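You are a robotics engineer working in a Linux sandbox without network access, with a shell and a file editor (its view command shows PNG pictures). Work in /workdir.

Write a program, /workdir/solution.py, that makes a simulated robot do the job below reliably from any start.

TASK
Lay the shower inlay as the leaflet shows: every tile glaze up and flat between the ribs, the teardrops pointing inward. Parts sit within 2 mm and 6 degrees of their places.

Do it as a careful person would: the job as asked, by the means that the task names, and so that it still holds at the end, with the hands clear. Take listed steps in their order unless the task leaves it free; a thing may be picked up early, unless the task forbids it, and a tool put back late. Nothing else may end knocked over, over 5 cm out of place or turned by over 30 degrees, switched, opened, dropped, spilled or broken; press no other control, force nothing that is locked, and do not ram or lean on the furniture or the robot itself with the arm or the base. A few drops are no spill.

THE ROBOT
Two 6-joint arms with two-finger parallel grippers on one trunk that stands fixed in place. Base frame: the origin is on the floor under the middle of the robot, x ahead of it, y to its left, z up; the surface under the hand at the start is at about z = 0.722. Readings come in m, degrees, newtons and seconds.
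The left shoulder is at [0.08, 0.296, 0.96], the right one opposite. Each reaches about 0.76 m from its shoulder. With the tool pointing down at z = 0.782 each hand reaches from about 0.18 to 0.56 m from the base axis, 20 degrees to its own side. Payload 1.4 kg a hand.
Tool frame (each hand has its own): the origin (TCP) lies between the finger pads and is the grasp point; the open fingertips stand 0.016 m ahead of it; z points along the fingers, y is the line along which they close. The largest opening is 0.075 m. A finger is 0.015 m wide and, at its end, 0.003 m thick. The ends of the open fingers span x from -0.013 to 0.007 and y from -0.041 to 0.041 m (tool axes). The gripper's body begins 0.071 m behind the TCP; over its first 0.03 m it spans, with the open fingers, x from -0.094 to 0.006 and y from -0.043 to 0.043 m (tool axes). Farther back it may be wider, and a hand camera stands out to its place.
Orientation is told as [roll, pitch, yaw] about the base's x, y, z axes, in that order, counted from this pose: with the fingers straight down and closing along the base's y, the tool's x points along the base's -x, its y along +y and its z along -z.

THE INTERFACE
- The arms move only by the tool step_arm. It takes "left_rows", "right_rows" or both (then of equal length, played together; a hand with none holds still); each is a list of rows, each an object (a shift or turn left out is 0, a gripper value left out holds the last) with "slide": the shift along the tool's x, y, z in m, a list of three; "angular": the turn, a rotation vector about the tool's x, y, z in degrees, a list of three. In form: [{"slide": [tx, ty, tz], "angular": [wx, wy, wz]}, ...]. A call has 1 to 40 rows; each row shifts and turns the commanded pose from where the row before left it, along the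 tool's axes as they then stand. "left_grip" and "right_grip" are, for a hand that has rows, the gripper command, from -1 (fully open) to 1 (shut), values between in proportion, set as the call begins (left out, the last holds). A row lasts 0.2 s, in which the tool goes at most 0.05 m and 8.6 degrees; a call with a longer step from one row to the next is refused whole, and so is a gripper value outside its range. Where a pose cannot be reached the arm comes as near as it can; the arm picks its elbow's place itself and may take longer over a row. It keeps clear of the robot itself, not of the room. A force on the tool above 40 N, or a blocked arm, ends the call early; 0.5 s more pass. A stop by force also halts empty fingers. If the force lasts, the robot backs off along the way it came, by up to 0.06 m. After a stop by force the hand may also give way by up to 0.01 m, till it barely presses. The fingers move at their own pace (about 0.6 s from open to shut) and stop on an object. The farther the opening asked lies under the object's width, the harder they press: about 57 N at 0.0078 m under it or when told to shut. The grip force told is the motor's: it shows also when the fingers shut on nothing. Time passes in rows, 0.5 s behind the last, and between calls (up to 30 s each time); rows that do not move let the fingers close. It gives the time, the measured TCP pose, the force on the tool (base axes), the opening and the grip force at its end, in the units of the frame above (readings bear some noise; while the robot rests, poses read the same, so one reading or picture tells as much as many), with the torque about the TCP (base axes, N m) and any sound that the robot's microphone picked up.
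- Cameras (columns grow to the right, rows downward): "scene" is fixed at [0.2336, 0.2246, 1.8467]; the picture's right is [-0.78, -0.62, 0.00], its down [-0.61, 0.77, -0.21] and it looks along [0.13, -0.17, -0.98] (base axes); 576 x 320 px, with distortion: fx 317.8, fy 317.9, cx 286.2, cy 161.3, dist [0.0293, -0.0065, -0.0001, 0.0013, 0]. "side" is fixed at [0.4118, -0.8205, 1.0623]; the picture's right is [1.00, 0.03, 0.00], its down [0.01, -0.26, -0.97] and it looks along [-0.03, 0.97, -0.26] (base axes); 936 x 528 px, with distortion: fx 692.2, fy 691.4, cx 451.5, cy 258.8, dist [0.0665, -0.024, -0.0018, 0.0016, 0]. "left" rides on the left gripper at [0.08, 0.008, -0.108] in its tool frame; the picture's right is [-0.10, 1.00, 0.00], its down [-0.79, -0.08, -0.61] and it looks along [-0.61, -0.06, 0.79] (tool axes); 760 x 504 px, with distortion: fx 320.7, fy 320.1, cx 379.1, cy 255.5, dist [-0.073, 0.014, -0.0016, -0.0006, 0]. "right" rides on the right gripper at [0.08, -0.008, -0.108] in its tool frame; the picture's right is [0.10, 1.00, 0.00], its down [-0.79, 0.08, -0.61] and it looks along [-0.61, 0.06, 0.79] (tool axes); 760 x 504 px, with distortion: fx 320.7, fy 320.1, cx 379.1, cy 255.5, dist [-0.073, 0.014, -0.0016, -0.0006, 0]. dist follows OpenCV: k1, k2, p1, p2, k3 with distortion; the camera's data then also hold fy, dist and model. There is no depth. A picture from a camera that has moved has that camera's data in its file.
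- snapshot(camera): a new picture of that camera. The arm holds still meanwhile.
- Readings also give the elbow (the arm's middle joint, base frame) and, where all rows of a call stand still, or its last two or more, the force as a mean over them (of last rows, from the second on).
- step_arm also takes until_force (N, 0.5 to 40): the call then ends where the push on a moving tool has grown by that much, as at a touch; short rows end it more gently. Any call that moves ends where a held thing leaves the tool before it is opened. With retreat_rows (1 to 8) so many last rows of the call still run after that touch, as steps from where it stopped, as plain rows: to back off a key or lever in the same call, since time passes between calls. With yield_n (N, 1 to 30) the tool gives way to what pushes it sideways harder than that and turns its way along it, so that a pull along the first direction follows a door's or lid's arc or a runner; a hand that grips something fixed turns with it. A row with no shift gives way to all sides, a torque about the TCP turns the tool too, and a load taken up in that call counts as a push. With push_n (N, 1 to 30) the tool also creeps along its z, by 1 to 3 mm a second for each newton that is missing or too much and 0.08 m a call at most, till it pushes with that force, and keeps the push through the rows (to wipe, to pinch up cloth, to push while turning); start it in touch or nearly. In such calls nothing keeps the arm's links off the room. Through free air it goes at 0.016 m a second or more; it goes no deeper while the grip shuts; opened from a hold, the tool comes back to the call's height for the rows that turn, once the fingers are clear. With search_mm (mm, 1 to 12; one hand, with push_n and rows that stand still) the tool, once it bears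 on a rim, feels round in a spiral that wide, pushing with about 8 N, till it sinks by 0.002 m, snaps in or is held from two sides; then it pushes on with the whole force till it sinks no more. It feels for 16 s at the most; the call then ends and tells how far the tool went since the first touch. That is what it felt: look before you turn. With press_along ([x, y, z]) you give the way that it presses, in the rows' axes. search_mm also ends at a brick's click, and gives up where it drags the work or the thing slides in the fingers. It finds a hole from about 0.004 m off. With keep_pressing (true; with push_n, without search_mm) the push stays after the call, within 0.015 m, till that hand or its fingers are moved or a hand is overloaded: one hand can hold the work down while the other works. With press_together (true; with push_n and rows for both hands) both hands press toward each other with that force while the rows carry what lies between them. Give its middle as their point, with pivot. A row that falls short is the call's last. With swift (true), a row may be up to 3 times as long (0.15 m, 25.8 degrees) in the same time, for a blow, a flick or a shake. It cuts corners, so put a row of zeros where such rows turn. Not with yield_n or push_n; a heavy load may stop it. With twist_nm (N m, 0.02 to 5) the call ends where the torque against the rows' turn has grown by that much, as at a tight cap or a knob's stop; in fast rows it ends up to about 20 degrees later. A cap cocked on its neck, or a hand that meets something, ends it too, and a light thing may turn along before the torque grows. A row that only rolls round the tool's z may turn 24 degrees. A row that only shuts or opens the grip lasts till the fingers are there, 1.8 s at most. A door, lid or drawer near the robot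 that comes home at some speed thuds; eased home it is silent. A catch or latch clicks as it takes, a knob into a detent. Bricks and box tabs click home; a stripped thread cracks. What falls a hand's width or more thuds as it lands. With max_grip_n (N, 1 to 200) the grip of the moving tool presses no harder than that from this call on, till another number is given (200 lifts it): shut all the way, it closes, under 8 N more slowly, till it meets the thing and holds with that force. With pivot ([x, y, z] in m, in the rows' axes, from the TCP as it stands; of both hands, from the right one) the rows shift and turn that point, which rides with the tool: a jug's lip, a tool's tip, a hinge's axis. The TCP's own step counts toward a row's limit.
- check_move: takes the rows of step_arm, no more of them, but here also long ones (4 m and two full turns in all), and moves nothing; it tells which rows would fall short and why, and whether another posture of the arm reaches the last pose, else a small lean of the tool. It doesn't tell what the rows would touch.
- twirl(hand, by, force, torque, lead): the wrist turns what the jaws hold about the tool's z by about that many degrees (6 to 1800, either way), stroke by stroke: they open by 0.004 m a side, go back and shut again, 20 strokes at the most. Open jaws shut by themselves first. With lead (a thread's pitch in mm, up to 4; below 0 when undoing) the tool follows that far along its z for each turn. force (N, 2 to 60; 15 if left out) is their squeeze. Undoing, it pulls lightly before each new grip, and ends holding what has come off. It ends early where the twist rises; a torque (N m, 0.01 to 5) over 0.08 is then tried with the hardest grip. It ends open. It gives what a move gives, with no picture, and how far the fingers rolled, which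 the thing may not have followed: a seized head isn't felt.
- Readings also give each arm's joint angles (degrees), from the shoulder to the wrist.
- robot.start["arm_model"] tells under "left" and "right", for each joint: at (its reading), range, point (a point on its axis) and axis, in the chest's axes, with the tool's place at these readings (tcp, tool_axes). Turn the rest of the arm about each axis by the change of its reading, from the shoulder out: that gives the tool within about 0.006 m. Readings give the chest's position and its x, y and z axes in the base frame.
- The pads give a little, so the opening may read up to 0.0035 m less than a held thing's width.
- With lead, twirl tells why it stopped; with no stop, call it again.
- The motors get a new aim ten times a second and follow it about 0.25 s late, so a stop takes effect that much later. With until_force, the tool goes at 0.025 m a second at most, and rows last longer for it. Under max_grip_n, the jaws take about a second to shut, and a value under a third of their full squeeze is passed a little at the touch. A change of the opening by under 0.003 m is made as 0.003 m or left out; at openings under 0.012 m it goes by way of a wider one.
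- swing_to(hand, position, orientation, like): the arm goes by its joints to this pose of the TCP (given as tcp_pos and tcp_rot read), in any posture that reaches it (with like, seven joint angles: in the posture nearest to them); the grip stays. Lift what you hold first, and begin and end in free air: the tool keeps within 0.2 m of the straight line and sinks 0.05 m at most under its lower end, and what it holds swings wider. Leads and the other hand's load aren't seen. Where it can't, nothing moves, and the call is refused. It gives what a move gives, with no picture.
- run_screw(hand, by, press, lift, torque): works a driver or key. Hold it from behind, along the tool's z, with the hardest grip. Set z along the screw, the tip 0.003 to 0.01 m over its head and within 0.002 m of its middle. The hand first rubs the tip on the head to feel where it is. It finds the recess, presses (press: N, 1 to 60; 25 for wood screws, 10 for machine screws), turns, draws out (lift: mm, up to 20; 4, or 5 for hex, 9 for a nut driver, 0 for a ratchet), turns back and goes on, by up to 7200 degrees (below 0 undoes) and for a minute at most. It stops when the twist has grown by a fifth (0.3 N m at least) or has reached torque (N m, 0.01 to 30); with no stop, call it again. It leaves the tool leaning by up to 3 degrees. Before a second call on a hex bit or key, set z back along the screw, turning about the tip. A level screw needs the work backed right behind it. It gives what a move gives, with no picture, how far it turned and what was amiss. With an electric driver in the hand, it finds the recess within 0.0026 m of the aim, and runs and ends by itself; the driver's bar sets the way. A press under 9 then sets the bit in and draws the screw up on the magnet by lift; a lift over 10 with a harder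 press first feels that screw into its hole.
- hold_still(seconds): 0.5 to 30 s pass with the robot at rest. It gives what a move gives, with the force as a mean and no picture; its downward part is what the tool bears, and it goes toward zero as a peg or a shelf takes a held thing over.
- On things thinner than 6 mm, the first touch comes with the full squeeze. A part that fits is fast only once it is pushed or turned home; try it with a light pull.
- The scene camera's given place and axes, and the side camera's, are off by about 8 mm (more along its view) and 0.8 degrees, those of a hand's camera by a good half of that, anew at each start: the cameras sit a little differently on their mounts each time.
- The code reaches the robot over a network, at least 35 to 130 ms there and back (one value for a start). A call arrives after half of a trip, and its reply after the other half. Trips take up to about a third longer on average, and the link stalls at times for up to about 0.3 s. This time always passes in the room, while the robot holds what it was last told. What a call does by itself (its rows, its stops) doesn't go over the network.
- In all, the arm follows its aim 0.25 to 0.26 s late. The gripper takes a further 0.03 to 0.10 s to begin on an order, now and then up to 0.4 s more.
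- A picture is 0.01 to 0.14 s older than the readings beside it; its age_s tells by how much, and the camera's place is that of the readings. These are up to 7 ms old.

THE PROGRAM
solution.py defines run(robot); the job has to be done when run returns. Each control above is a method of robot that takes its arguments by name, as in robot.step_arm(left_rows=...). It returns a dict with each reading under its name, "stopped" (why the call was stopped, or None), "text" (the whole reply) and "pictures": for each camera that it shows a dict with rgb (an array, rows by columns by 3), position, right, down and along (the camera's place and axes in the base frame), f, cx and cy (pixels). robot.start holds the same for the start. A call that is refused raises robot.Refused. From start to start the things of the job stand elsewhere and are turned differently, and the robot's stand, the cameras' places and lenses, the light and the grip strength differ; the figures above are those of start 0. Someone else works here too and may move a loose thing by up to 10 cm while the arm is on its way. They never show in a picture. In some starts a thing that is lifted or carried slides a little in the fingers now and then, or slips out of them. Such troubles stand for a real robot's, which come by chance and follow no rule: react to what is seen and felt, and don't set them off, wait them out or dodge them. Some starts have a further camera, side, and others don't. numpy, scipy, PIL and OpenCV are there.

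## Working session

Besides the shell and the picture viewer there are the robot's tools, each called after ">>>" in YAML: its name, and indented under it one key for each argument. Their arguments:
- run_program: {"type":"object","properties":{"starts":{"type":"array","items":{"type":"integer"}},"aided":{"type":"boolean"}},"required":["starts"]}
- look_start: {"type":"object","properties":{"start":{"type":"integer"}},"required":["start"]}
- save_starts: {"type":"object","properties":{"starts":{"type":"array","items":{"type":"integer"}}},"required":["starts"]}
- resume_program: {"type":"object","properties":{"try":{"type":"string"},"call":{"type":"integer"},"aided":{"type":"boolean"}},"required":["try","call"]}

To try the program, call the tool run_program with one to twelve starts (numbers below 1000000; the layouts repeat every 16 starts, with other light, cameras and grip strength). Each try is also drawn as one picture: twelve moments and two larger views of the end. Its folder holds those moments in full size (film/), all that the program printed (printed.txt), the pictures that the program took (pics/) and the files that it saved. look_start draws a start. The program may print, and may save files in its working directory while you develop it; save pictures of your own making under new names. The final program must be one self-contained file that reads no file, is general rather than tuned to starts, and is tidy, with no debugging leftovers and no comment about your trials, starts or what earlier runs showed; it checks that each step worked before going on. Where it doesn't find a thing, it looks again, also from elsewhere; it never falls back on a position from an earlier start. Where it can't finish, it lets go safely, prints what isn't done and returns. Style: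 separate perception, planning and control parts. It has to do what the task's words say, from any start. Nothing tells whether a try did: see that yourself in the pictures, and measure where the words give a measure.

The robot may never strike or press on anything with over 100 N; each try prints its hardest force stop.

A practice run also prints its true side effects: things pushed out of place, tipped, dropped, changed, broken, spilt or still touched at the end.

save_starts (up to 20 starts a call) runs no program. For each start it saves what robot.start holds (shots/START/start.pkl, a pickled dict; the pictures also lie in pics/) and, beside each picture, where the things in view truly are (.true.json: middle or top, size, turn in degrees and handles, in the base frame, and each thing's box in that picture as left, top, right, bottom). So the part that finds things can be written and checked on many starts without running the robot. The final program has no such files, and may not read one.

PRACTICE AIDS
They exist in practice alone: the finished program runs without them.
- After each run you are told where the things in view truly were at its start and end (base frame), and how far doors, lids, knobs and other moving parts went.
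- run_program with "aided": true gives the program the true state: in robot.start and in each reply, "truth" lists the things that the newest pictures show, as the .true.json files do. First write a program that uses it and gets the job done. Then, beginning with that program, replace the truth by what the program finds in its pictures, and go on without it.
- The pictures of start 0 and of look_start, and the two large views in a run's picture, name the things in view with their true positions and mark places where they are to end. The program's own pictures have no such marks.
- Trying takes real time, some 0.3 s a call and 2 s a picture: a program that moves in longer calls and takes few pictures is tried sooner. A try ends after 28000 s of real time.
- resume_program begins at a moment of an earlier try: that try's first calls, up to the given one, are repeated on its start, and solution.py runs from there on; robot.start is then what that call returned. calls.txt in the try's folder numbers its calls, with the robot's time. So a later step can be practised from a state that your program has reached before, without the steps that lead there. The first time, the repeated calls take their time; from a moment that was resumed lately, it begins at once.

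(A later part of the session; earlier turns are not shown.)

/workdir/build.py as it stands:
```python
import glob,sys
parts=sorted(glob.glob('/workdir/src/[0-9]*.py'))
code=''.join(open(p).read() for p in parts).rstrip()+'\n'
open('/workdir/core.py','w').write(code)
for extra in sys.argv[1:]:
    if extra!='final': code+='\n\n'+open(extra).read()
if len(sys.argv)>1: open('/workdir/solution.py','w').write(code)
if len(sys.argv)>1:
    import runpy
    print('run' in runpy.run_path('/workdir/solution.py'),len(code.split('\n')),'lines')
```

```bash
cd /workdir; ls runs/012_start1 runs/012_start1/film | head -40; cut -c1-220 runs/012_start10/log.txt | head -150
```

```text
runs/012_start1:
calls.txt
film
film.png
log.pkl
log.txt
pics
printed.txt
solution.py

runs/012_start1/film:
00_0s.png
01_21s.png
02_42s.png
03_64s.png
04_95s.png
05_116s.png
06_149s.png
07_180s.png
08_217s.png
09_257s.png
10_302s.png
11_352s.png
  #0 l sure11 d[-0.15 -0.15  0.02  1.25  0.2  -1.14] z78.6 loose 2
  #1 l sure11 d[ 0.15 -0.18 -0.4  -0.5  -1.08  0.34] z82.0 loose 7
  #2 r sure11 d[-0.03  0.11 -0.03  1.32 -0.44  0.06] z85.0 loose 7
  #3 r sure11 d[-0.02 -0.04  0.29 -0.44  2.05  0.49] z88.1 loose 9
  #4 r sure11 d[ 0.03  0.16  0.47 -1.84  3.94 -1.27] z133.0 loose 9
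  #5 r sure11 d[ 0.24 -0.5  -0.16  1.81  0.54  0.58] z159.5 loose 14
  #6 l sure11 d[-0.38  0.03  0.09  0.62 -0.45 -0.17] z154.2 loose 17
  #7 r sure10 d[-0.09  0.08 -0.4   0.33 -3.97  1.27] z160.0 loose 17
  #8 l sure10 d[0.03 0.03 0.12 0.21 1.23 0.36] z147.3 loose 18
  #9 l sure10 d[ 0.1   0.05  0.09  0.28  0.98 -0.23] z105.1 loose 18
  #10 l sure10 d[-0.1  -0.25 -0.13  2.16 -1.3   0.72] z156.2 loose 20
LOOSE green 0.5934 -0.1694 103.2 0.27
LOOSE white 0.4912 -0.1195 4.9 0.29
LOOSE blue 0.2747 -0.2593 177.3 0.32
LOOSE white 0.3266 -0.1304 28.8 0.3
LOOSE black 0.2717 -0.201 51.6 0.29
LOOSE blue 0.2908 0.2456 118.3 0.32
LOOSE red 0.2982 0.3297 33.8 0.28
LOOSE blue 0.3634 -0.2581 159.7 0.43
LOOSE white 0.4059 -0.1739 6.4 0.39
LOOSE red 0.4998 -0.2213 29.7 0.3
LOOSE black 0.5159 -0.3059 10.2 0.34
LOOSE black 0.3715 -0.3366 2.5 0.48
LOOSE white 0.5146 0.335 -2.1 0.31
LOOSE white 0.4278 0.2519 -8.5 0.33
LOOSE blue 0.5243 0.2328 -169.1 0.27
LOOSE black 0.5283 0.3969 61.2 0.37
LOOSE white 0.3904 0.3371 24.3 0.36
LOOSE green 0.5459 0.5204 15.1 0.75
LOOSE yellow 0.3412 0.4467 41.4 0.29
LOOSE yellow 0.397 0.4442 10.9 0.32
TRAY 0.3971 0.0441 -0.24 missing set() looks 11
PLAN take green right 1.02 [ 593.42 -169.43  722.  ] [103.21  -0.     0.  ] grasp [ 0. -5. -8.] [-51.3  -0.1   8.5] 27.2 green tile at (-94, 0) mm in the tray 0.2s t 86.1
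  #11 r sure11 d[ 0.01 -0.02 -0.01  0.25 -0.28  0.81] z55.6 loose 20
  #12 r sure11 d[-0.05 -0.08  0.03  0.54 -0.22  0.88] z23.7
    adjust [  0.03   0.09   0.1   -0.8    1.39 -15.22] lag [ 1.25 -0.26  1.48] F [-0.3 -0.2  0.9]
  #13 r sure11 d[-0.05  0.02 -0.    0.38 -0.92  0.43] z9.2
  took 13.5 35.1 grip [52.16  0.   -4.8 ] [-0.    5.29 -0.01]
  #14 r sure11 d[-0.24 -0.11 -0.12  0.26 -1.05 -0.65] z47.7 load 0.76/116 g[51.23  0.03 -4.47][-0.15  4.03 -0.02] w13.5
    adjust [  1.39   0.11   0.16  -0.53   0.94 -11.01] lag [ 1.15 -1.09  0.26] F [ 0.3  0.1 -1.1]
  #15 r sure11 d[-0.11  0.02  0.14 -1.19  0.5  -0.13] z36.0 load 0.70/116 g[51.07  0.03 -4.47][-0.08  3.46 -0.02] w13.5
    adjust [ 0.69  0.18  0.11  0.58  0.65 -0.26] lag [ 0.01 -1.56 -0.65] F [ 0.6  1.8 -1.8]
  #16 r sure11 d[-0.08  0.03  0.17 -0.91  0.25 -0.35] z34.7 load 0.60/105 g[51.45  0.2  -4.62][-0.06  4.92 -0.22] w13.5
    adjust [-1.08  0.08 -0.22  2.19  0.19  1.96] lag [ 0.37 -0.34  0.26] F [-1.5 -1.1 -0.4]
  #17 r sure11 d[ 0.14 -0.08 -0.05  0.47 -0.16  0.02] z37.7 load 0.69/115 g[50.4   0.09 -3.88][-0.43  1.49 -0.05] w13.5
    adjust [ 2.67 -0.09  0.12 -0.65 -0.33 -3.68] lag [ 0.72 -0.46 -0.85] F [ 0.2  1.1 -1.4]
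  #18 r sure11 d[-0.17  0.01  0.13 -0.81  0.09 -0.21] z32.9 load 0.66/111 g[50.55  0.04 -4.12][-0.37  1.89 -0.01] w13.5
  steer True z 17.9 err [-0.29 -0.34 -1.49] [-0.21 -0.62  0.11]
  #19 r sure11 d[-0.01 -0.01 -0.   -0.01  0.   -0.  ] z32.9 load 0.70/114 g[50.46  0.04 -4.1 ][-0.31  1.66 -0.01] w13.5
    adjust [-0.   -0.    0.1  -0.29  0.22 -5.24] lag [ 0.43 -1.05  0.38] F [-0.2  0.2 -1.1]
  #20 r sure11 d[ 0.02 -0.04 -0.01  0.26 -0.09  0.35] z29.4 load 0.58/113 g[50.66  0.16 -4.13][-0.6   2.29 -0.15] w13.5
    adjust [ 0.    0.    0.33 -0.    0.31 -1.95] lag [-0.32 -0.91  0.2 ] F [-0.3 -0.6 -0.8]
  #21 r sure11 d[-0.04  0.05  0.06 -0.19 -0.06 -0.01] z27.2 load 0.56/112 g[51.32  0.04 -4.77][-0.73  4.9   0.  ] w13.5
    adjust [-2.58 -0.24  0.19  0.67 -0.21  2.7 ] lag [-0.66 -0.16 -1.59] F [-1.  -2.  -0.4]
  #22 r sure11 d[ 0.1   0.03 -0.15  0.87 -0.27 -0.16] z27.7 load 0.53/118 g[51.29  0.58 -4.38][-1.22  4.73 -0.53] w13.5
    adjust [-0.    0.    0.49  0.25 -0.32  1.03] lag [ 0.09  0.38 -1.72] F [ 0.5  0.2 -2.4]
  #23 r sure11 d[-0.06  0.02  0.08 -0.59  0.03 -0.17] z28.4 load 0.41/113 g[51.16  0.27 -4.38][-0.02  4.05 -0.28] w13.5
    adjust [-0.    0.   -0.61 -0.92 -0.41 -0.  ] lag [ 0.52  0.21 -1.49] F [ 0.4  0.9 -1. ]
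  #24 r sure11 d[ 0.04 -0.04 -0.08  0.39 -0.28 -0.04] z28.6 load 0.47/117 g[51.13  0.28 -4.34][-0.03  4.09 -0.29] w13.5
    adjust [-0.    0.   -0.54 -0.84  0.24  0.  ] lag [ 1.19 -0.34 -0.89] F [ 0.1  0.6 -1.2]
  #25 r sure11 d[-0.02  0.01  0.12 -0.3   0.19 -0.17] z29.1 load 0.57/114 g[51.3   0.5  -4.41][-0.87  4.83 -0.47] w13.5
  steer True z 10.9 err [-0.23 -0.28 -0.31] [-0.61  0.45 -0.36]
  #26 r sure11 d[-0.   -0.    0.    0.    0.   -0.01] z29.1 load 0.56/114 g[51.31  0.51 -4.4 ][-0.87  4.85 -0.47] w13.5
    adjust [-0.   -0.    0.44  0.04 -3.11  0.  ] lag [ 0.6   0.25 -1.18] F [ 1.6  3.3 -2. ]
  #27 r sure11 d[-0.05  0.1   0.04 -0.8  -0.01 -0.62] z28.3 load 0.62/114 g[49.74 -0.03 -4.36][-0.33  2.95  0.06] w13.5
    adjust [ 1.19 -0.19 -0.29  0.26  0.43 -1.02] lag [ 0.08 -0.69 -0.83] F [ 0.5  1.2 -1.3]
  #28 r sure11 d[-0.04 -0.03  0.1  -0.24  0.43  0.16] z28.2 load 0.60/115 g[49.92  0.03 -4.63][-0.42  4.53 -0.01] w13.5
    adjust [-0.99  0.09 -0.1   0.5   0.37  0.71] lag [ 1.09  0.14 -0.54] F [-0.3 -1.5 -0.7]
  #29 r sure11 d[ 0.08 -0.07  0.01 -0.21  0.61  0.17] z29.4 load 0.57/108 g[51.22  0.27 -4.62][-1.13  4.72 -0.2 ] w13.5
    adjust [-1.26  0.29  0.4   0.15 -2.36  0.1 ] lag [1.   1.01 0.01] F [ 0.5  2.5 -1.7]
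  #30 r sure11 d[-0.05  0.05 -0.15  0.3  -0.77 -0.51] z29.3 load 0.58/113 g[51.11  0.55 -4.38][-1.06  4.81 -0.5 ] w13.5
  steer True z 9.8 err [-0.36 -0.47  0.32] [-0.5  -0.09 -0.45]
  #31 r sure11 d[ 0.   -0.   -0.    0.    0.   -0.02] z29.3 load 0.58/112 g[51.1   0.55 -4.39][-1.06  4.82 -0.5 ] w13.5
    adjust [-2.01  0.32  0.36 -0.18  0.81 -5.93] lag [0.4  0.41 0.53] F [-1.   0.5 -0.1]
  #32 r sure11 d[ 0.16 -0.08 -0.03  0.89  0.31  0.22] z24.3 load 0.37/105 g[50.78  0.08 -4.55][-0.14  4.   -0.08] w13.5
    adjust [ 0.    0.   -0.35 -1.32  0.53 -1.05] lag [ 1.32 -0.53  1.19] F [1.7 2.7 1.3]
  #33 r sure11 d[-0.06 -0.05  0.11  0.07  0.33  0.01] z23.8 load 0.20/119 g[50.9   0.27 -4.5 ][ 0.    4.76 -0.29] w13.5
    adjust [ 0.    0.   -0.63 -0.92  0.67  0.  ] lag [ 1.05 -0.39  1.22] F [-0.1 -1.5 -1.3]
  #34 r sure11 d[ 0.09 -0.05 -0.15  0.79 -0.16  0.  ] z23.8 load 0.52/118 g[49.78  0.51 -3.65][-0.1   1.88 -0.48] w13.5
    adjust [ 2.75  0.27  0.13 -0.23  0.79 -3.49] lag [ 1.98 -1.22  1.88] F [0.9 0.7 1.8]
  #35 r sure11 d[-0.15 -0.16  0.23 -0.9   0.54  0.7 ] z21.9 load 0.61/114 g[50.91  0.34 -4.26][-0.15  3.65 -0.33] w13.5
  steer True z 2.0 err [0.27 0.31 0.63] [-0.03  0.74 -0.02]
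CHECK green tile at (-94, 0) mm in the tray 36
  #36 r sure11 d[ 0.09  0.05  0.    0.11  0.13 -0.4 ] z54.3
  #37 r sure11 d[ 0.04  0.11 -0.12  0.83 -0.69  0.51] z86.3
PLAN take green left 1.39 [545.86 520.37 722.  ] [15.12 -0.    0.  ] grasp [-0.  5.  0.] [-49.3   0.    9.5] 27.2 green tile at (94, 0) mm in the tray 0.1s t 106.4
  #38 l sure10 d[-0.13 -0.06 -0.19  1.54 -1.53  0.77] z55.6 loose 18
TROUBLE the tile is not where it was
  #39 l sure11 d[ 0.02  0.13  0.24 -0.24  1.26  0.39] z151.1 loose 19
PLAN take green left 1.58 [469.52 542.05 722.  ] [15.03 -0.    0.  ] grasp [-0. -0.  0.] [-65.6   0.    9.5] 27.2 green tile at (94, 0) mm in the tray 0.1s t 170.2
  #40 l sure10 d[-0.12  0.08 -0.07 -0.33 -0.78 -0.3 ] z53.2 loose 19
  #41 l sure10 d[-0.08 -0.01 -0.05  0.14 -0.49  0.23] z23.4
    adjust [  0.07  -0.04   0.1    0.23   0.16 -13.92] lag [-0.5  -0.18  0.69] F [-0.7 -0.5  0.8]
  #42 l sure10 d[-0.05 -0.04 -0.02  0.11 -0.15 -0.11] z8.8
  took 13.5 35.7 grip [65.97  0.   -8.77] [-0.    0.04 -0.  ]
  #43 l sure11 d[ 0.16 -0.06 -0.11 -0.63 -0.02  0.17] z46.5 load 0.91/87 g[65.8  -0.24 -8.55][-0.17 -0.2   0.25] w13.5
    adjust [ 0.   -0.    0.03  0.54 -1.37 -9.65] lag [-1.38  1.5  -0.55] F [ 1.4 -0.8 -1.5]
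  #44 l sure11 d[ 0.07  0.05  0.    0.19  0.49 -0.17] z35.9 load 0.80/85 g[65.99 -0.23 -8.62][-0.11  0.06  0.24] w13.5
    adjust [ 0.    0.    0.04  0.76 -0.82  0.  ] lag [-0.2   0.92 -0.75] F [-2.3  1.4 -0.1]
  #45 l sure11 d[-0.01 -0.02  0.06  0.13  0.19  0.11] z35.9 load 0.87/84 g[65.83 -0.23 -8.53][-0.17 -0.16  0.25] w13.5
    adjust [-0.   -0.    0.1  -0.78 -0.03  0.  ] lag [-0.47  1.36 -1.85] F [ 1.2  0.2 -2. ]
  #46 l sure11 d[ 0.07  0.   -0.03 -0.3  -0.04 -0.31] z34.5 load 0.88/87 g[66.09 -0.24 -8.66][-0.1   0.2   0.24] w13.5
  steer True z 17.9 err [-0.21 -0.48 -2.08] [-0.11 -0.21 -0.13]
  #47 l sure11 d[ 0.01 -0.   -0.   -0.01 -0.01 -0.  ] z34.5 load 0.83/87 g[66.08 -0.23 -8.65][-0.1   0.21  0.23] w13.5
    adjust [-0.   -0.    0.08  0.39 -0.09 -4.66] lag [-0.86  0.95 -0.68] F [-0.8  1.2 -1. ]
  #48 l sure11 d[ 0.   -0.01 -0.05 -0.03 -0.17  0.33] z31.3 load 0.84/87 g[66.16 -0.22 -8.69][-0.07  0.29  0.22] w13.5
    adjust [ 0.    0.    0.09  0.39  0.45 -1.23] lag [-1.22  0.5   0.05] F [-0.5 -0.5 -0.4]
  #49 l sure11 d[ 0.    0.02 -0.02  0.07 -0.06  0.01] z30.9 load 0.84/85 g[66.11 -0.19 -8.7 ][-0.04  0.19  0.18] w13.5
    adjust [ 0.    0.    0.08  0.29  0.47 -0.9 ] lag [-0.57  0.36 -0.15] F [-1.3  1.8 -1. ]
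  #50 l sure11 d[-0.02 -0.02 -0.04 -0.24 -0.76  0.17] z29.9 load 0.78/85 g[66.2  -0.25 -8.67][-0.08  0.36  0.25] w13.5
  steer True z 10.9 err [1.21 0.43 0.19] [ 0.12 -0.11 -0.08]
  #51 l sure11 d[-0. -0.  0. -0. -0. -0.] z29.9 load 0.84/84 g[66.21 -0.28 -8.66][-0.1   0.37  0.28] w13.5
    adjust [ 0.   -0.   -0.07 -0.05  4.45 -0.  ] lag [-2.    0.83 -2.14] F [ 2.4 -1.8 -1.7]
  #52 l sure11 d[ 0.06  0.1  -0.26 -1.15 -1.41 -0.57] z27.2 load 0.77/88 g[66.2  -0.23 -8.69][-0.06  0.33  0.23] w13.5
    adjust [-0.   -0.   -0.16  2.28  0.53  0.  ] lag [-1.   -0.25 -0.35] F [-0.3 -0.9 -1. ]
  #53 l sure11 d[ 0.02 -0.02 -0.06 -0.13 -0.5   0.42] z29.6 load 0.89/61 g[65.88 -0.06 -8.73][-0.08 -0.16  0.06] w13.5
    adjust [-0.   -0.   -0.14 -0.92  0.9   0.  ] lag [-0.72  0.07 -2.28] F [ 1.9 -1.5 -1.8]
  #54 l sure11 d[ 0.03  0.   -0.11 -0.43 -0.48 -0.32] z27.4 load 0.75/62 g[66.26 -0.27 -8.68][-0.08  0.41  0.26] w13.5
    adjust [ 0.    0.    0.17 -0.17  0.4   0.  ] lag [-1.32 -0.43 -2.98] F [ 1.5 -1.1 -1.8]
  #55 l sure11 d[-0.06  0.01  0.06  0.33 -0.09  0.02] z26.8 load 0.63/65 g[65.62 -0.2  -8.38][-0.82 -0.53  0.16] w13.5
    adjust [-0.    0.    0.69 -0.63 -0.05 -0.  ] lag [-0.71 -0.69 -2.68] F [ 1.3 -0.5 -1.1]
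  #56 l sure11 d[-0.01 -0.04 -0.06  0.27  0.18 -0.03] z27.1 load 0.71/48 g[66.15 -0.08 -8.79][0.05 0.21 0.07] w13.5
    adjust [-0.   -0.   -0.31 -0.2   0.36 -0.  ] lag [-0.51 -1.04 -2.58] F [ 1.2 -0.4 -1.1]
  #57 l sure11 d[-0.01 -0.    0.   -0.02  0.01 -0.08] z27.1 load 0.58/75 g[63.97  0.05 -8.14][-0.53 -2.76 -0.15] w13.5
    adjust [-2.36 -0.05  0.1  -0.76 -1.03 -2.3 ] lag [ 0.27  0.31 -1.5 ] F [ 2.6 -1.1 -1. ]
  #58 l sure11 d[ 0.05 -0.04 -0.16 -0.55 -1.12  0.05] z26.1 load 0.48/83 g[65.98  0.1  -8.68][-0.83 -0.09 -0.13] w13.5
    adjust [ 1.71 -0.04  0.43 -0.7   0.16  2.05] lag [ 0.43 -1.29 -0.49] F [-2.7  0.7 -2.6]
  #59 l sure11 d[-0.06  0.01  0.11  0.62  0.87  0.17] z29.3 load 0.58/52 g[65.75  0.05 -8.64][-0.75 -0.34 -0.09] w13.5
    adjust [ 0.    0.   -0.03 -0.88  0.02  0.  ] lag [-0.25 -1.59 -1.48] F [ 1.6 -1.  -0.4]
  #60 l sure11 d[-0.    0.01  0.02 -0.08  0.2  -0.24] z28.0 load 0.75/86 g[66.3  -0.26 -8.7 ][-0.06  0.48  0.25] w13.5
  steer False z 9.8 err [ 0.72 -0.69  0.75] [0.75 1.47 0.38]
  #61 l sure11 d[ 0.02  0.08  0.01 -0.33 -0.11 -0.28] z39.0 load 0.87/85 g[66.01 -0.21 -8.62][-0.08  0.03  0.21] w13.5
    adjust [-0.    0.   -0.51  1.87 -3.56  0.  ] lag [-0.4   0.96 -0.07] F [-2.2  0.6 -0.8]
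  #62 l sure11 d[ 0.01 -0.05  0.11  0.35  0.94  0.11] z41.9 load 0.94/88 g[65.86 -0.19 -8.58][-0.11 -0.16  0.19] w13.5
    adjust [-0.    0.   -0.28 -0.43 -0.87 -6.24] lag [-1.49  1.23 -0.04] F [ 0.7  0.  -0.5]
  #63 l sure11 d[ 0.07  0.02 -0.01 -0.05  0.23 -0.05] z35.6 load 0.91/86 g[66.08 -0.2  -8.66][-0.06  0.11  0.2 ] w13.5
    adjust [-0.    0.   -0.22  0.8  -0.36  0.  ] lag [-1.73  1.46 -0.95] F [ 1.2 -0.5 -1.5]
  #64 l sure11 d[ 0.04 -0.02  0.03 -0.05  0.03 -0.09] z34.7 load 0.81/87 g[66.13 -0.24 -8.65][-0.08  0.21  0.24] w13.5
    adjust [ 0.   -0.    0.06  0.43 -0.22  0.51] lag [-2.16  1.68 -1.46] F [ 1.7 -0.7 -0.7]
  #65 l sure11 d[ 0.01 -0.   -0.   -0.04 -0.02  0.  ] z34.7 load 0.83/86 g[66.13 -0.22 -8.66][-0.06  0.21  0.22] w13.5
    adjust [ 0.    0.    0.04  0.46 -0.2   0.52] lag [-1.19  1.22 -0.97] F [ 2.8 -1.2 -0.4]
  #66 l sure11 d[ 0.03  0.11 -0.   -0.31  0.28 -0.27] z35.5 load 0.85/88 g[66.05 -0.21 -8.63][-0.07  0.08  0.21] w13.5
  steer True z 17.9 err [ 0.14  0.44 -0.05] [-0.08  0.54  0.03]
  #67 l sure11 d[-0.    0.01 -0.   -0.01 -0.01 -0.04] z35.4 load 0.83/88 g[66.06 -0.2  -8.64][-0.05  0.1   0.19] w13.5
    adjust [ 0.    0.    0.05 -0.22  0.11 -6.55] lag [-1.06  0.6   0.19] F [ 0.7 -0.4 -0.5]
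  #68 l sure11 d[-0.03 -0.03 -0.03  0.26  0.13  0.54] z30.7 load 0.80/83 g[66.17 -0.24 -8.65][-0.07  0.25  0.24] w13.5
  steer True z 10.9 err [0.91 0.49 2.21] [-0.13  0.78  0.13]
  #69 l sure11 d[-0.   -0.01 -0.   -0.    0.    0.02] z30.7 load 0.78/83 g[66.14 -0.25 -8.64][-0.07  0.23  0.25] w13.5
    adjust [ 1.01  0.1   0.09 -0.27  3.96 -2.03] lag [-1.33  0.67 -1.13] F [ 0.3  0.2 -1.6]
  #70 l sure11 d[-0.    0.02 -0.1  -0.43 -1.03 -0.07] z27.2 load 0.63/77 g[63.59 -0.07 -7.89][-0.86 -3.22 -0.07] w13.5
```

View /workdir/start0/pics/000_scene.png

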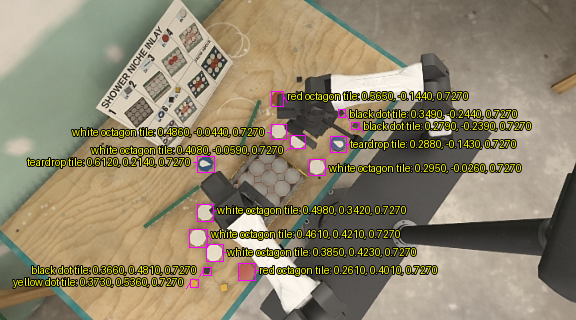

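```bash
cd /workdir; python build.py; python show.py 012_start10 14,18,23,35,46,57 f
```

```text
(no output)
```

View /workdir/tmp/v.png

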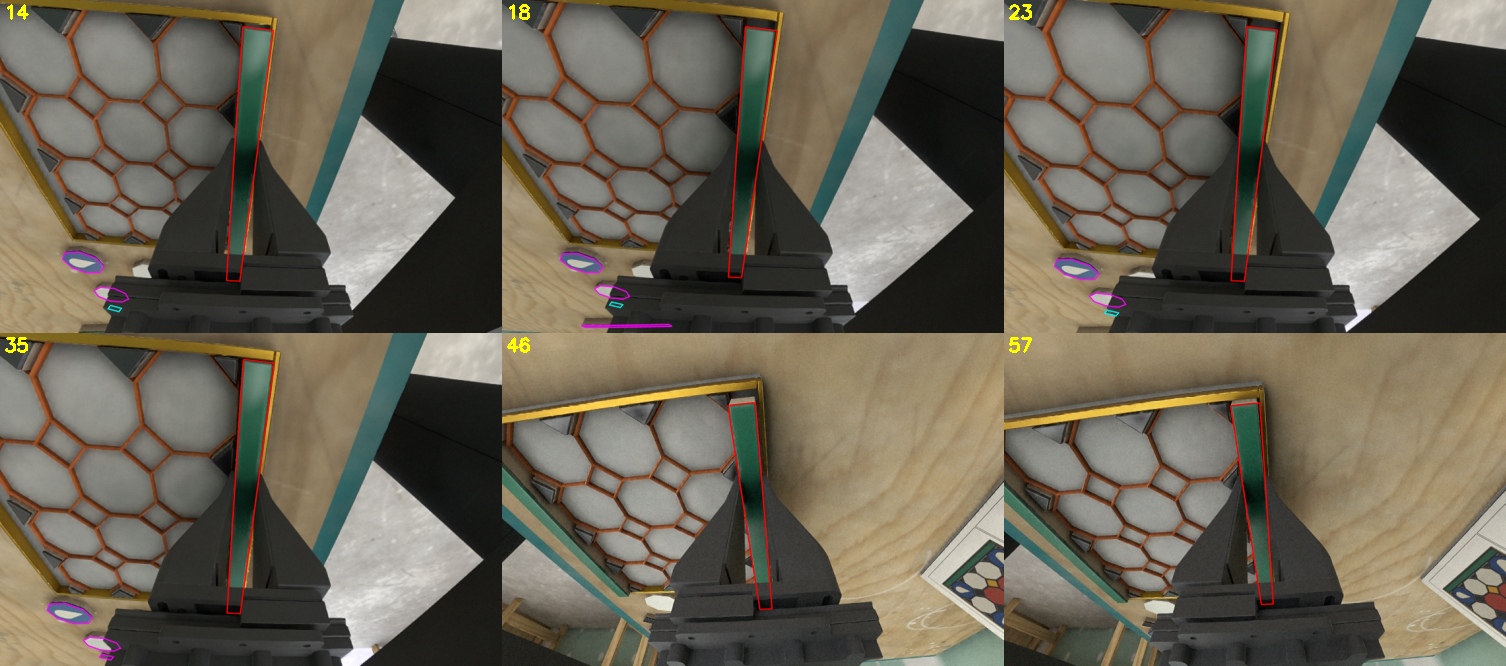

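```bash
cd /workdir; cat w9.py; grep -h -E "PLAN|TROUBLE|!!|CHECK" runs/012_start{1,6,8,13}/log.txt | cut -c1-250; grep -l "left the tool" runs/*/printed.txt runs/*/log.txt runs/*/calls.txt 2>/dev/null; head -c 1500 runs/012_start6/calls.txt
```

```text
from w1 import *
def layout(run):
    W=World()
    for l in open(f'runs/{run}/log.txt'):
        f=l.split()
        if f and f[0]=='LOOSE': W.loose.append(Tile(f[1],flat(float(f[2]),float(f[3]),TABLE,float(f[4])*DEG)))
        if f and f[0]=='TRAY': W.tray=Body(TRAY_MODEL,flat(float(f[1]),float(f[2]),FLOOR,float(f[3])*DEG));break
    return W
if __name__=='__main__':
    for run in sys.argv[1:]: print(run);simulate(layout(run),mk(),False)
PLAN drag green left 4.65 [680.19 246.12 722.  ] [-88.97  -0.     0.  ] spot [ 0.24 10.93 17.35] att [ 85.13  -0.   -30.  ] way [-43.3 -25. ] None 6.6s t 87.0
PLAN take green left 3.29 [643.99 226.65 722.  ] [88.09 -0.    0.  ] grasp [180.  -5.  21.] [51.3 -0.9  7.1] 27.2 green tile at (-94, 0) mm in the tray 0.1s t 132.5
CHECK green tile at (-94, 0) mm in the tray 41
PLAN drag green right 10.35 [730.77 -28.31 722.  ] [64.36 -0.    0.  ] spot [-53.55  -1.47  17.74] att [108.96  -0.   -40.  ] way [-45.   -77.94] None 4.9s t 125.9
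PLAN drag green right 9.99 [723.87 -43.63 722.  ] [64.66 -0.    0.  ] spot [-98.49  -1.78  17.35] att [104.98   0.   -30.  ] way [-45.   -77.94] None 4.9s t 210.8
PLAN take green right 8.51 [ 697.66 -101.65  722.  ] [64.32 -0.    0.  ] grasp [ -0.  25. -15.] [-91.1  -0.5   7.5] 27.2 green tile at (94, 0) mm in the tray 4.7s t 236.4
CHECK green tile at (94, 0) mm in the tray 115
PLAN drag green left 5.90 [699.56 293.47 722.  ] [-1.12 -0.    0.  ] spot [-100.    0.   16.] att [-0.47 20.    0.  ] way [-50.   0.] None 5.7s t 118.1
PLAN take green left 5.19 [681.57 294.51 722.  ] [-1.21 -0.    0.  ] grasp [-0. 20.  0.] [-76.7   0.    9.5] 27.2 green tile at (94, 0) mm in the tray 6.4s t 151.0
TROUBLE the tile is not where it was
PLAN take green left 5.64 [681.56 294.09 722.  ] [-1.31 -0.    0.  ] grasp [-0. 20.  0.] [-76.7   0.    9.5] 27.2 green tile at (94, 0) mm in the tray 6.6s t 183.9
TROUBLE the tile is not where it was
PLAN take green left 5.78 [681.85 293.93 722.  ] [-1.22 -0.    0.  ] grasp [-0. 15.  0.] [-92.4   0.    9.5] 27.2 green tile at (94, 0) mm in the tray 6.8s t 204.6
CHECK green tile at (94, 0) mm in the tray 43
PLAN drag green right 5.07 [ 719.46 -147.17  722.  ] [81.75 -0.    0.  ] spot [  0.74 -10.53  17.74] att [-77.21  -0.    40.  ] way [-77.94 -45.  ] None 4.4s t 110.2
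PLAN take green right 3.00 [ 657.23 -157.96  722.  ] [68.39 -0.    0.  ] grasp [ -0.   5. -15.] [-79.3  -0.5   7.5] 27.2 green tile at (-94, 0) mm in the tray 0.1s t 282.7
TROUBLE the tile is not where it was
PLAN take green right 3.25 [ 657.23 -157.96  722.  ] [68.39 -0.    0.  ] grasp [ -0.  10. -15.] [-63.2  -0.5   7.5] 27.2 green tile at (-94, 0) mm in the tray 0.1s t 294.1
  !! play right stopped in row 24 (right hand): the force on the tool passed its limit at 40 N (the readings are from after the stop); the commanded pose is now the measured one t: 308.1 | left_tcp_pos: [0.3274, 0.4146, 0.9171] | left_tcp_rot: [1.9, 
TROUBLE the right hand did not get there
  !! play right stopped in row 8 (right hand): the force on the tool changed by as much as was asked; the commanded pose now lies on the row's line, as far along as the tool got t: 310.4 | left_tcp_pos: [0.3275, 0.4146, 0.9172] | left_tcp_rot: [1.9, 
NO PLAN ['green tile at (-94, 0) mm in the tray'] [] 0.0s
TROUBLE no tile can be had
NO PLAN ['green tile at (-94, 0) mm in the tray'] [] 0.0s
TROUBLE no tile can be had
NO PLAN ['green tile at (-94, 0) mm in the tray'] [] 0.0s
TROUBLE no tile can be had
NO PLAN ['green tile at (-94, 0) mm in the tray'] [] 0.0s
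TROUBLE no tile can be had
NO PLAN ['green tile at (-94, 0) mm in the tray'] [] 0.0s
TROUBLE no tile can be had
NO PLAN ['green tile at (-94, 0) mm in the tray'] [] 0.0s
TROUBLE no tile can be had
PLAN drag green right 5.34 [ 687.64 -101.91  722.  ] [-102.35   -0.      0.  ] spot [-0.59 10.86 17.35] att [-87.86 -10.    30.  ] way [-35.   -60.62] None 4.2s t 69.5
PLAN take green right 4.76 [ 667.2  -116.65  722.  ] [-105.28   -0.      0.  ] grasp [180.  10. -21.] [63.2  0.9  7.1] 27.2 green tile at (-94, 0) mm in the tray 3.4s t 96.1
CHECK green tile at (-94, 0) mm in the tray 85
PLAN drag green left 5.01 [724.64 151.94 722.  ] [86.96 -0.    0.  ] spot [  0.23 -10.93  17.35] att [ 92.56 -10.   -30.  ] way [-77.94  45.  ] None 5.3s t 65.7
PLAN drag green left 5.84 [724.56 151.86 722.  ] [86.62 -0.    0.  ] spot [ -0.33 -10.64  17.74] att [-102.45   -0.     40.  ] way [-70.   0.] None 4.2s t 241.1
NO PLAN ['green tile at (94, 0) mm in the tray'] [] 0.0s
TROUBLE no tile can be had
NO PLAN ['green tile at (94, 0) mm in the tray'] [] 0.0s
TROUBLE no tile can be had
PLAN take green left 4.82 [659.91 160.95 722.  ] [67.99 -0.    0.  ] grasp [180.  -5.  15.] [51.3 -0.5  7.5] 27.2 green tile at (94, 0) mm in the tray 2.8s t 382.5
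  !! play left stopped in row 2 (left hand): the force on the tool passed its limit at 40 N (the readings are from after the stop); the commanded pose is now the measured one t: 410.8 | left_tcp_pos: [0.5893, 0.0358, 0.7763] | left_tcp_rot: [-9.7, 2.
  !! play left stopped in row 2 (left hand): the force on the tool passed its limit at 40 N (the readings are from after the stop); the commanded pose is now the measured one t: 412.6 | left_tcp_pos: [0.5856, 0.0379, 0.7693] | left_tcp_rot: [-8.2, 3.
  !! play left stopped in row 3 (left hand): the force on the tool passed its limit at 40 N (the readings are from after the stop); the commanded pose is now the measured one t: 413.8 | left_tcp_pos: [0.5864, 0.0382, 0.771] | left_tcp_rot: [-8.2, 3.8
CHECK green tile at (94, 0) mm in the tray 121
PLAN take green left 1.36 [428.03 670.22 722.  ] [ 0.27 -0.    0.  ] grasp [-0. -0.  8.] [-50.6   0.1   8.5] 27.2 green tile at (-94, 0) mm in the tray 0.2s t 108.9
TROUBLE the tile is not where it was
PLAN take green left 5.98 [655.22 159.97 722.  ] [-94.46  -0.     0.  ] grasp [-0.  5. 26.] [-64.3   0.5   8.5] 27.2 green tile at (-94, 0) mm in the tray 7.8s t 118.3
  !! play left stopped in row 24 (left hand): the held thing left the tool; the commanded pose is now the measured one t: 143.5 | left_tcp_pos: [0.4796, 0.0571, 0.7983] | left_tcp_rot: [9.3, -5.9, -93.4] | left_force: [0.6, 0.6, 0.0] | left_torque: [
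TROUBLE the left hand did not get there
PLAN drag green left 34.54 [742.67 -11.99 722.  ] [97.15 -0.    0.  ] spot [99.74 -1.53 18.21] att [ 87.39 -10.   -55.  ] way [ 0. 90.] None 0.7s t 152.4
TROUBLE the tile is not where it was
PLAN drag green right 8.37 [730.38 -28.05 722.  ] [96.71 -0.    0.  ] spot [  0.01 -10.15  18.21] att [-83.1   0.   55. ] way [-77.94 -45.  ] None 2.4s t 114.9
PLAN drag green right 10.76 [742.77 -16.07 722.  ] [96.68 -0.    0.  ] spot [-54.31  -9.98  18.21] att [123.26  -0.   -55.  ] way [-90.   0.] None 3.9s t 251.6
TROUBLE the tile is not where it was
PLAN drag green right 10.71 [742.77 -16.07 722.  ] [96.68 -0.    0.  ] spot [-54.31  -9.98  18.21] att [123.26 -10.   -55.  ] way [-77.94 -45.  ] None 4.0s t 313.4
TROUBLE the tile is not where it was
PLAN drag green right 9.12 [698.19  27.07 722.  ] [97.1 -0.   0. ] spot [ 1.38 -9.77 18.01] att [-33.1  30.   48. ] way [-77.94 -45.  ] None 5.8s t 353.9
PLAN drag green right 6.90 [677.    18.43 722.  ] [93.99 -0.    0.  ] spot [  0.29 -10.65  17.74] att [-77.99  -0.    40.  ] way [-35.   -60.62] None 7.5s t 427.7
TROUBLE the tile is not where it was
PLAN drag green right 7.38 [677.56  18.48 722.  ] [94.27 -0.    0.  ] spot [  0.8  -10.51  17.74] att [-63.  10.  40.] way [-43.3 -25. ] None 7.3s t 494.3
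TROUBLE the tile is not where it was
PLAN drag green right 7.96 [675.74  17.65 722.  ] [94.25 -0.    0.  ] spot [-54.34 -10.56  17.74] att [112.74  -0.   -40.  ] way [-51.96 -30.  ] None 7.5s t 577.6
TROUBLE the tile is not where it was
PLAN drag green right 7.37 [675.74  17.65 722.  ] [94.25 -0.    0.  ] spot [ 1.65 -9.85 17.74] att [-32.99  30.    40.  ] way [-35.   -60.62] None 7.6s t 631.5
PLAN drag green left 5.89 [654.1    5.77 722.  ] [86.4 -0.   0. ] spot [ 53.87 -10.34  17.74] att [-126.59   -0.     40.  ] way [-35.   -60.62] None 9.0s t 711.9
TROUBLE the tile is not where it was
PLAN take green right 6.37 [652.97   6.16 722.  ] [86.62 -0.    0.  ] grasp [  0.  10. -26.] [-78.2  -0.5   8.5] 27.2 green tile at (-94, 0) mm in the tray 9.0s t 694.9
CHECK green tile at (-94, 0) mm in the tray 164
NO PLAN ['green tile at (94, 0) mm in the tray'] [] 0.0s
TROUBLE no tile can be had
NO PLAN ['green tile at (94, 0) mm in the tray'] [] 0.0s
TROUBLE no tile can be had
NO PLAN ['green tile at (94, 0) mm in the tray'] [] 0.0s
TROUBLE no tile can be had
NO PLAN ['green tile at (94, 0) mm in the tray'] [] 0.0s
TROUBLE no tile can be had
NO PLAN ['green tile at (94, 0) mm in the tray'] [] 0.0s
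TROUBLE no tile can be had
NO PLAN ['green tile at (94, 0) mm in the tray'] [] 0.0s
TROUBLE no tile can be had
NO PLAN ['green tile at (94, 0) mm in the tray'] [] 0.0s
TROUBLE no tile can be had
NO PLAN ['green tile at (94, 0) mm in the tray'] [] 0.0s
TROUBLE no tile can be had
runs/008_start0/log.txt
runs/012_start13/log.txt
1 3.2 s step_arm
2 4.1 s step_arm
3 4.2 s snapshot
4 5.5 s step_arm
5 5.6 s snapshot
6 8.0 s step_arm
7 9.8 s step_arm
8 10.7 s step_arm
9 10.8 s snapshot
10 12.1 s step_arm
11 12.2 s snapshot
12 14.6 s step_arm
13 19.4 s step_arm
14 19.6 s snapshot
15 23.4 s step_arm
16 23.5 s snapshot
17 29.0 s step_arm
18 29.2 s snapshot
19 33.7 s step_arm
20 41.2 s step_arm
21 41.3 s snapshot
22 44.2 s step_arm
23 44.3 s snapshot
24 52.4 s step_arm
25 52.5 s snapshot
26 60.0 s step_arm
27 62.2 s step_arm
28 62.3 s snapshot
29 69.0 s step_arm
30 69.1 s snapshot
31 74.5 s step_arm
32 79.2 s step_arm
33 79.3 s snapshot
34 84.2 s step_arm
35 90.0 s step_arm
36 90.2 s snapshot
37 96.3 s step_arm
38 103.0 s step_arm
39 103.1 s snapshot
40 110.2 s step_arm
41 113.0 s step_arm
42 113.2 s snapshot
43 118.1 s step_arm
44 118.2 s snapshot
45 125.0 s step_arm
46 130.8 s step_arm
47 131.0 s snapshot
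48 132.9 s step_arm
49 133.1 s snapshot
50 134.4 s step_arm
51 134.6 s snapshot
52 135.7 s step_arm
53 135.8 s snapshot
54 137.5 s step_arm
55 141.1 s step_arm
56 143.0 s step_arm
57 144.9 s step_arm
58 145.0 s snapshot
59 151.0 s step_arm
60 151.1 s snapshot
61 158.8 s step_arm
62 164.4 s step_arm
63 164.6 s snapshot
64 170.0 s step_arm
65 170.1 s snapshot
66 179.2 s step_arm
67 181.0 s step_arm
68 181.1 s snapshot
69 183.9 s step_arm
70 184.0 s snapshot
71 191.8 s step_arm
72 196.6 s step_arm
73 196.8 s snapshot
74 202.0 s step_arm
75 202.1 s snapshot
76 204.6 s step_arm
77 204.7 s snapshot
78 212.7 s st
```

```bash
cd /workdir; grep -A11 -h "PLAN drag" runs/012_start8/log.txt runs/012_start6/log.txt | cut -c1-170 | grep -v "^--" | head -64; grep -h -B1 -A3 "left the tool" runs/008_start0/log.txt | cut -c1-200;  grep -n -A3 "left the tool" runs/012_start13/log.txt | cut -c1-120
```

```text
PLAN drag green right 5.34 [ 687.64 -101.91  722.  ] [-102.35   -0.      0.  ] spot [-0.59 10.86 17.35] att [-87.86 -10.    30.  ] way [-35.   -60.62] None 4.2s t 69.5
  #6 r sure11 d[-0.16  0.2  -0.07 -1.17  0.3   0.46] z60.5 loose 20
  #7 r sure11 d[-0.13 -0.05  0.2  -0.74  2.1   0.5 ] z26.7
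    adjust [ 0.01  0.2  -0.29  0.44 -1.72 -5.35] lag [-0.89  0.03 -2.03] F [-2.4 -0.7  1.2]
  #8 r sure11 d[-0.11 -0.    0.08 -0.35  0.46  0.07] z18.4
    adjust [ 0.19 -0.17  0.09  1.26 -0.31  2.93] lag [ 1.06 -0.47  1.3 ] F [-3.3 -0.5  1.3]
  #9 r sure11 d[-0.05  0.03  0.17 -0.89  1.43  0.2 ] z24.8
    adjust [ 0.16  0.2   0.12 -1.36 -0.49 -3.41] lag [-0.24 -1.25 -1.19] F [ 3.4  1.8 -1.2]
  #10 r sure11 d[-0.05  0.04  0.03 -0.12  0.54 -0.47] z18.6
    adjust [-0.28 -0.28 -0.12  1.34  0.93  2.78] lag [ 0.29 -0.67 -0.19] F [ 3.4  0.4 -0.9]
  #11 r sure11 d[-0.07  0.11 -0.04 -0.31 -1.61 -0.59] z21.8
    adjust [-0.    0.01  0.    0.03  0.07 -9.52] lag [ 0.18 -1.14  1.55] F [1.8 1.  0.1]
PLAN drag green left 5.01 [724.64 151.94 722.  ] [86.96 -0.    0.  ] spot [  0.23 -10.93  17.35] att [ 92.56 -10.   -30.  ] way [-77.94  45.  ] None 5.3s t 65.7
  #87 l sure11 d[ 0.56  0.12 -0.14 -3.33  0.95 -1.01] z64.3 loose 19
  #88 l sure11 d[ 0.24  0.   -0.22 -1.63 -1.62  0.27] z27.1
    adjust [-0.35  0.02 -0.04  0.18  1.27 -5.75] lag [-1.1  -0.21 -1.96] F [ 3.6 -0.7 -0.8]
  #89 l sure11 d[-0.13 -0.02  0.12 -0.06  2.61  0.18] z18.6
    adjust [ 0.3  -0.31  0.07  2.46 -2.82  2.79] lag [ 1.79 -0.46  4.22] F [-4.7  0.7  0.1]
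  #90 l sure11 d[ 0.13  0.11 -0.15 -0.94 -1.29  0.52] z27.6
    adjust [ 0.05  0.78 -0.04 -2.64  2.08 -6.3 ] lag [ 0.68 -0.4   1.51] F [-5.7  0.8  1.9]
  #91 l sure11 d[ 0.11 -0.06 -0.13 -0.4  -1.75  0.33] z19.3
    adjust [-0.15 -0.17  0.08  0.76  1.01  1.42] lag [ 0.81 -0.8  -0.24] F [ 5.7 -0.2 -0.3]
  #92 l sure11 d[ 0.03  0.03 -0.06 -0.3  -1.04 -0.51] z18.4
    adjust [-0.21  0.14 -0.08  1.99  1.6   2.99] lag [ 1.24 -1.46  2.62] F [-3.7  1.1  1.9]
PLAN drag green left 5.84 [724.56 151.86 722.  ] [86.62 -0.    0.  ] spot [ -0.33 -10.64  17.74] att [-102.45   -0.     40.  ] way [-70.   0.] None 4.2s t 241.1
  #95 l sure11 d[-0.67 -0.29 -0.09  1.08 -3.79 -0.08] z60.0 loose 19
  #96 l sure11 d[-0.1  -0.06 -0.01  0.1  -0.91 -0.48] z26.2
    adjust [ 0.33 -0.1   0.07  0.46  1.89 -4.48] lag [-1.   -2.46  0.41] F [-2.7  1.6  1. ]
  #97 l sure11 d[-0.12  0.01  0.05 -0.17 -0.08 -0.15] z21.6
    adjust [ 0.    0.01 -0.    0.05 -0.03 -8.97] lag [ 0.22 -2.34  3.25] F [-2.5  1.2  1.6]
    adjust [ -0.1    0.25  -0.03 -73.05  -1.86  -1.26] lag [ 5.93 -1.37  4.8 ] F [2.3 0.  0.8]
    adjust [ 0.   -0.02  0.    3.    0.15 13.06] lag [-0.42 -0.48 -2.82] F [ 0.3 -0.7 -1.1]
  #98 l sure11 d[ 0.04  0.34  0.07 -2.    2.15 -1.96] z48.4 loose 18
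  #99 l sure11 d[-0.18 -0.12  0.4   1.2  -1.49 -0.04] z141.5 loose 18
  #100 l sure11 d[ 0.08 -0.14  0.03  0.52  1.01 -0.27] z130.6 loose 18
  #101 r sure10 d[ 0.12  0.13 -0.23  0.34 -0.51  1.33] z155.2 loose 18
PLAN drag green left 5.90 [699.56 293.47 722.  ] [-1.12 -0.    0.  ] spot [-100.    0.   16.] att [-0.47 20.    0.  ] way [-50.   0.] None 5.7s t 118.1
  #11 l sure11 d[-0.02 -0.12  0.29 -0.29  1.73  0.93] z59.3 loose 20
  #12 l sure11 d[-0.03  0.21  0.12 -1.24  0.55 -0.89] z24.1
    adjust [-0.12 -0.31 -0.1   1.11  1.3  -4.1 ] lag [-0.02 -0.43  1.46] F [-1.7  0.8  0.5]
  #13 l sure11 d[-0.01 -0.06 -0.19 -0.05 -2.12  0.64] z21.0
    adjust [ 0.05  0.02 -0.   -0.07  1.3  -0.73] lag [ 0.19 -0.31  1.49] F [-0.4 -0.3 -0.1]
  #14 l sure11 d[ 0.03  0.01 -0.07 -0.06 -0.49  0.05] z20.4
    adjust [ 0.    0.01 -0.   -0.01 -0.   -9.46] lag [-0.56 -0.1   6.45] F [-1.  -0.5  8.4]
    adjust [  0.03   0.2   -0.01 -51.14  -0.69  -0.88] lag [19.86 -1.59  6.05] F [4.6 0.8 3.6]
    adjust [-0.   -0.01  0.    3.09  0.04 13.09] lag [ 1.02 -0.45 -0.76] F [ 1.1  0.9 -0.4]
  #15 l sure11 d[ 0.    0.14  0.15 -0.42  1.11 -0.62] z49.2 loose 19
  #16 l sure11 d[ 0.07  0.38 -0.07 -4.49 -0.1  -3.43] z143.0 loose 20
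PLAN drag green right 5.07 [ 719.46 -147.17  722.  ] [81.75 -0.    0.  ] spot [  0.74 -10.53  17.74] att [-77.21  -0.    40.  ] way [-77.94 -45.  ] None 4.4s t 110.2
  #45 r sure10 d[ 0.02 -0.17  0.05  0.63  0.31  1.33] z65.9 loose 19
  #46 r sure10 d[-0.06 -0.    0.03 -0.04 -0.06  0.6 ] z26.3
    adjust [-0.09  0.17 -0.04 -0.34  0.41 -4.59] lag [ 0.84 -0.24  0.4 ] F [1.1 0.5 1.4]
  #47 r sure10 d[-0.03  0.04  0.    0.03 -0.05  0.17] z22.0
    adjust [ 0.    0.01  0.    0.04  0.12 -9.36] lag [ 1.12 -0.55  2.58] F [-0.3 -0.4  0.8]
    adjust [ -0.46   0.11  -0.04 -79.86 -49.36  -0.77] lag [ 2.92 -0.5   2.21] F [ 2.1 -0.5  0.3]
    adjust [ 0.02 -0.01  0.    2.53  1.49 12.94] lag [ 0.26 -0.91 -1.05] F [ 1.3  0.7 -0.6]
  #48 r sure10 d[ 0.12 -0.19  0.08  0.51  1.61  1.67] z54.1 loose 19
PLAN take green right 3.00 [ 657.23 -157.96  722.  ] [68.39 -0.    0.  ] grasp [ -0.   5. -15.] [-79.3  -0.5   7.5] 27.2 green tile at (-94, 0) mm in the tray 0.1s t 282.
  #49 r sure11 d[ 0.63 -2.06 -0.24  8.99  3.44  9.7 ] z62.5 loose 19
  #50 r sure11 d[-0.47  1.08  0.49 -4.08 -0.27 -3.58] z16.3
  took 0.0136 36.4
  !! play left stopped in row 6 (left hand): the held thing left the tool; the commanded pose is now the measured one t: 120.7 | left_tcp_pos: [0.5592, 0.0608, 0.8061] | left_tcp_rot: [8.3, -14.0, -72
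TROUBLE the left hand did not get there
  #19 l sure11 d[-0.    0.3  -0.02 -0.82  0.46 -0.55] z125.4 loose 20
PLAN green tile at (94, 0) mm in the tray left cost 1.83 from [0.57 0.03] grasp [-0. 10.  8.] 0.028200000000000003 t 123.4 1.0
--
  took 0.0533 21.6
  !! play left stopped in row 7 (left hand): the held thing left the tool; the commanded pose is now the measured one t: 275.5 | left_tcp_pos: [0.3947, 0.4095, 0.7865] | left_tcp_rot: [1.9, 2.0, -0.9]
TROUBLE the left hand did not get there
  #79 l sure11 d[-0.17  0.09 -0.09  1.24  1.01 -0.15] z140.5 loose 16
PLAN white tile at (-57, 28) mm in the tray left cost 0.39 from [0.38 0.43] grasp [-0. -0.  0.] 0.067 t 278.6 0.7
--
  took 0.053 21.4
  !! play right stopped in row 13 (right hand): the held thing left the tool; the commanded pose is now the measured one t: 470.3 | left_tcp_pos: [0.3371, 0.438, 0.918] | left_tcp_rot: [2.4, 1.6, 18.0
TROUBLE the right hand did not get there
  #154 r sure11 d[ 0.06  0.1  -0.22  0.66 -0.79 -0.13] z145.2 loose 10
PLAN blue tile at (-57, -86) mm in the tray left cost 0.46 from [0.3  0.32] grasp [-0. -0.  0.] 0.067 t 422.6 0.5
45:  !! play left stopped in row 24 (left hand): the held thing left the tool; the commanded pose is now the measured on
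46-TROUBLE the left hand did not get there
47-  #17 l sure11 d[-0.1  -0.64  0.72 10.29  3.44  0.56] z157.6 loose 20
48-PLAN drag green left 34.54 [742.67 -11.99 722.  ] [97.15 -0.    0.  ] spot [99.74 -1.53 18.21] att [ 87.39 -10.   -55
```

```bash
cd /workdir; for s in 6 13; do grep -B1 "not where" runs/012_start$s/log.txt | grep "#" | cut -c1-90; done; python show.py 012_start8 87,93,94,95,98,99 f; cp tmp/v.png tmp/v1.png
```

```text
  #17 l sure00 d[-0.  0. -0.  0. -0. -0.] z53.2 loose 17
  #21 l sure00 d[-0.  0.  0.  0.  0. -0.] z54.9 loose 17
  #50 r sure11 d[-0.47  1.08  0.49 -4.08 -0.27 -3.58] z16.3
  #13 l sure00 d[-0.  0. -0. -0. -0. -0.] z55.5 loose 20
  #18 l sure10 d[ 0.02  0.03 -0.02 -0.19 -0.07 -0.23] z62.6 loose 20
  #33 r sure00 d[0. 0. 0. 0. 0. 0.] z24.2
  #40 r sure00 d[ 0. -0.  0. -0.  0.  0.] z61.1 loose 19
  #58 r sure00 d[0. 0. 0. 0. 0. 0.] z25.0
  #67 r sure00 d[0. 0. 0. 0. 0. 0.] z17.6
  #75 r sure00 d[0. 0. 0. 0. 0. 0.] z25.1
  #93 l sure11 d[-0.17 -0.71  0.65  8.58  0.96  2.53] z76.2 loose 19
```

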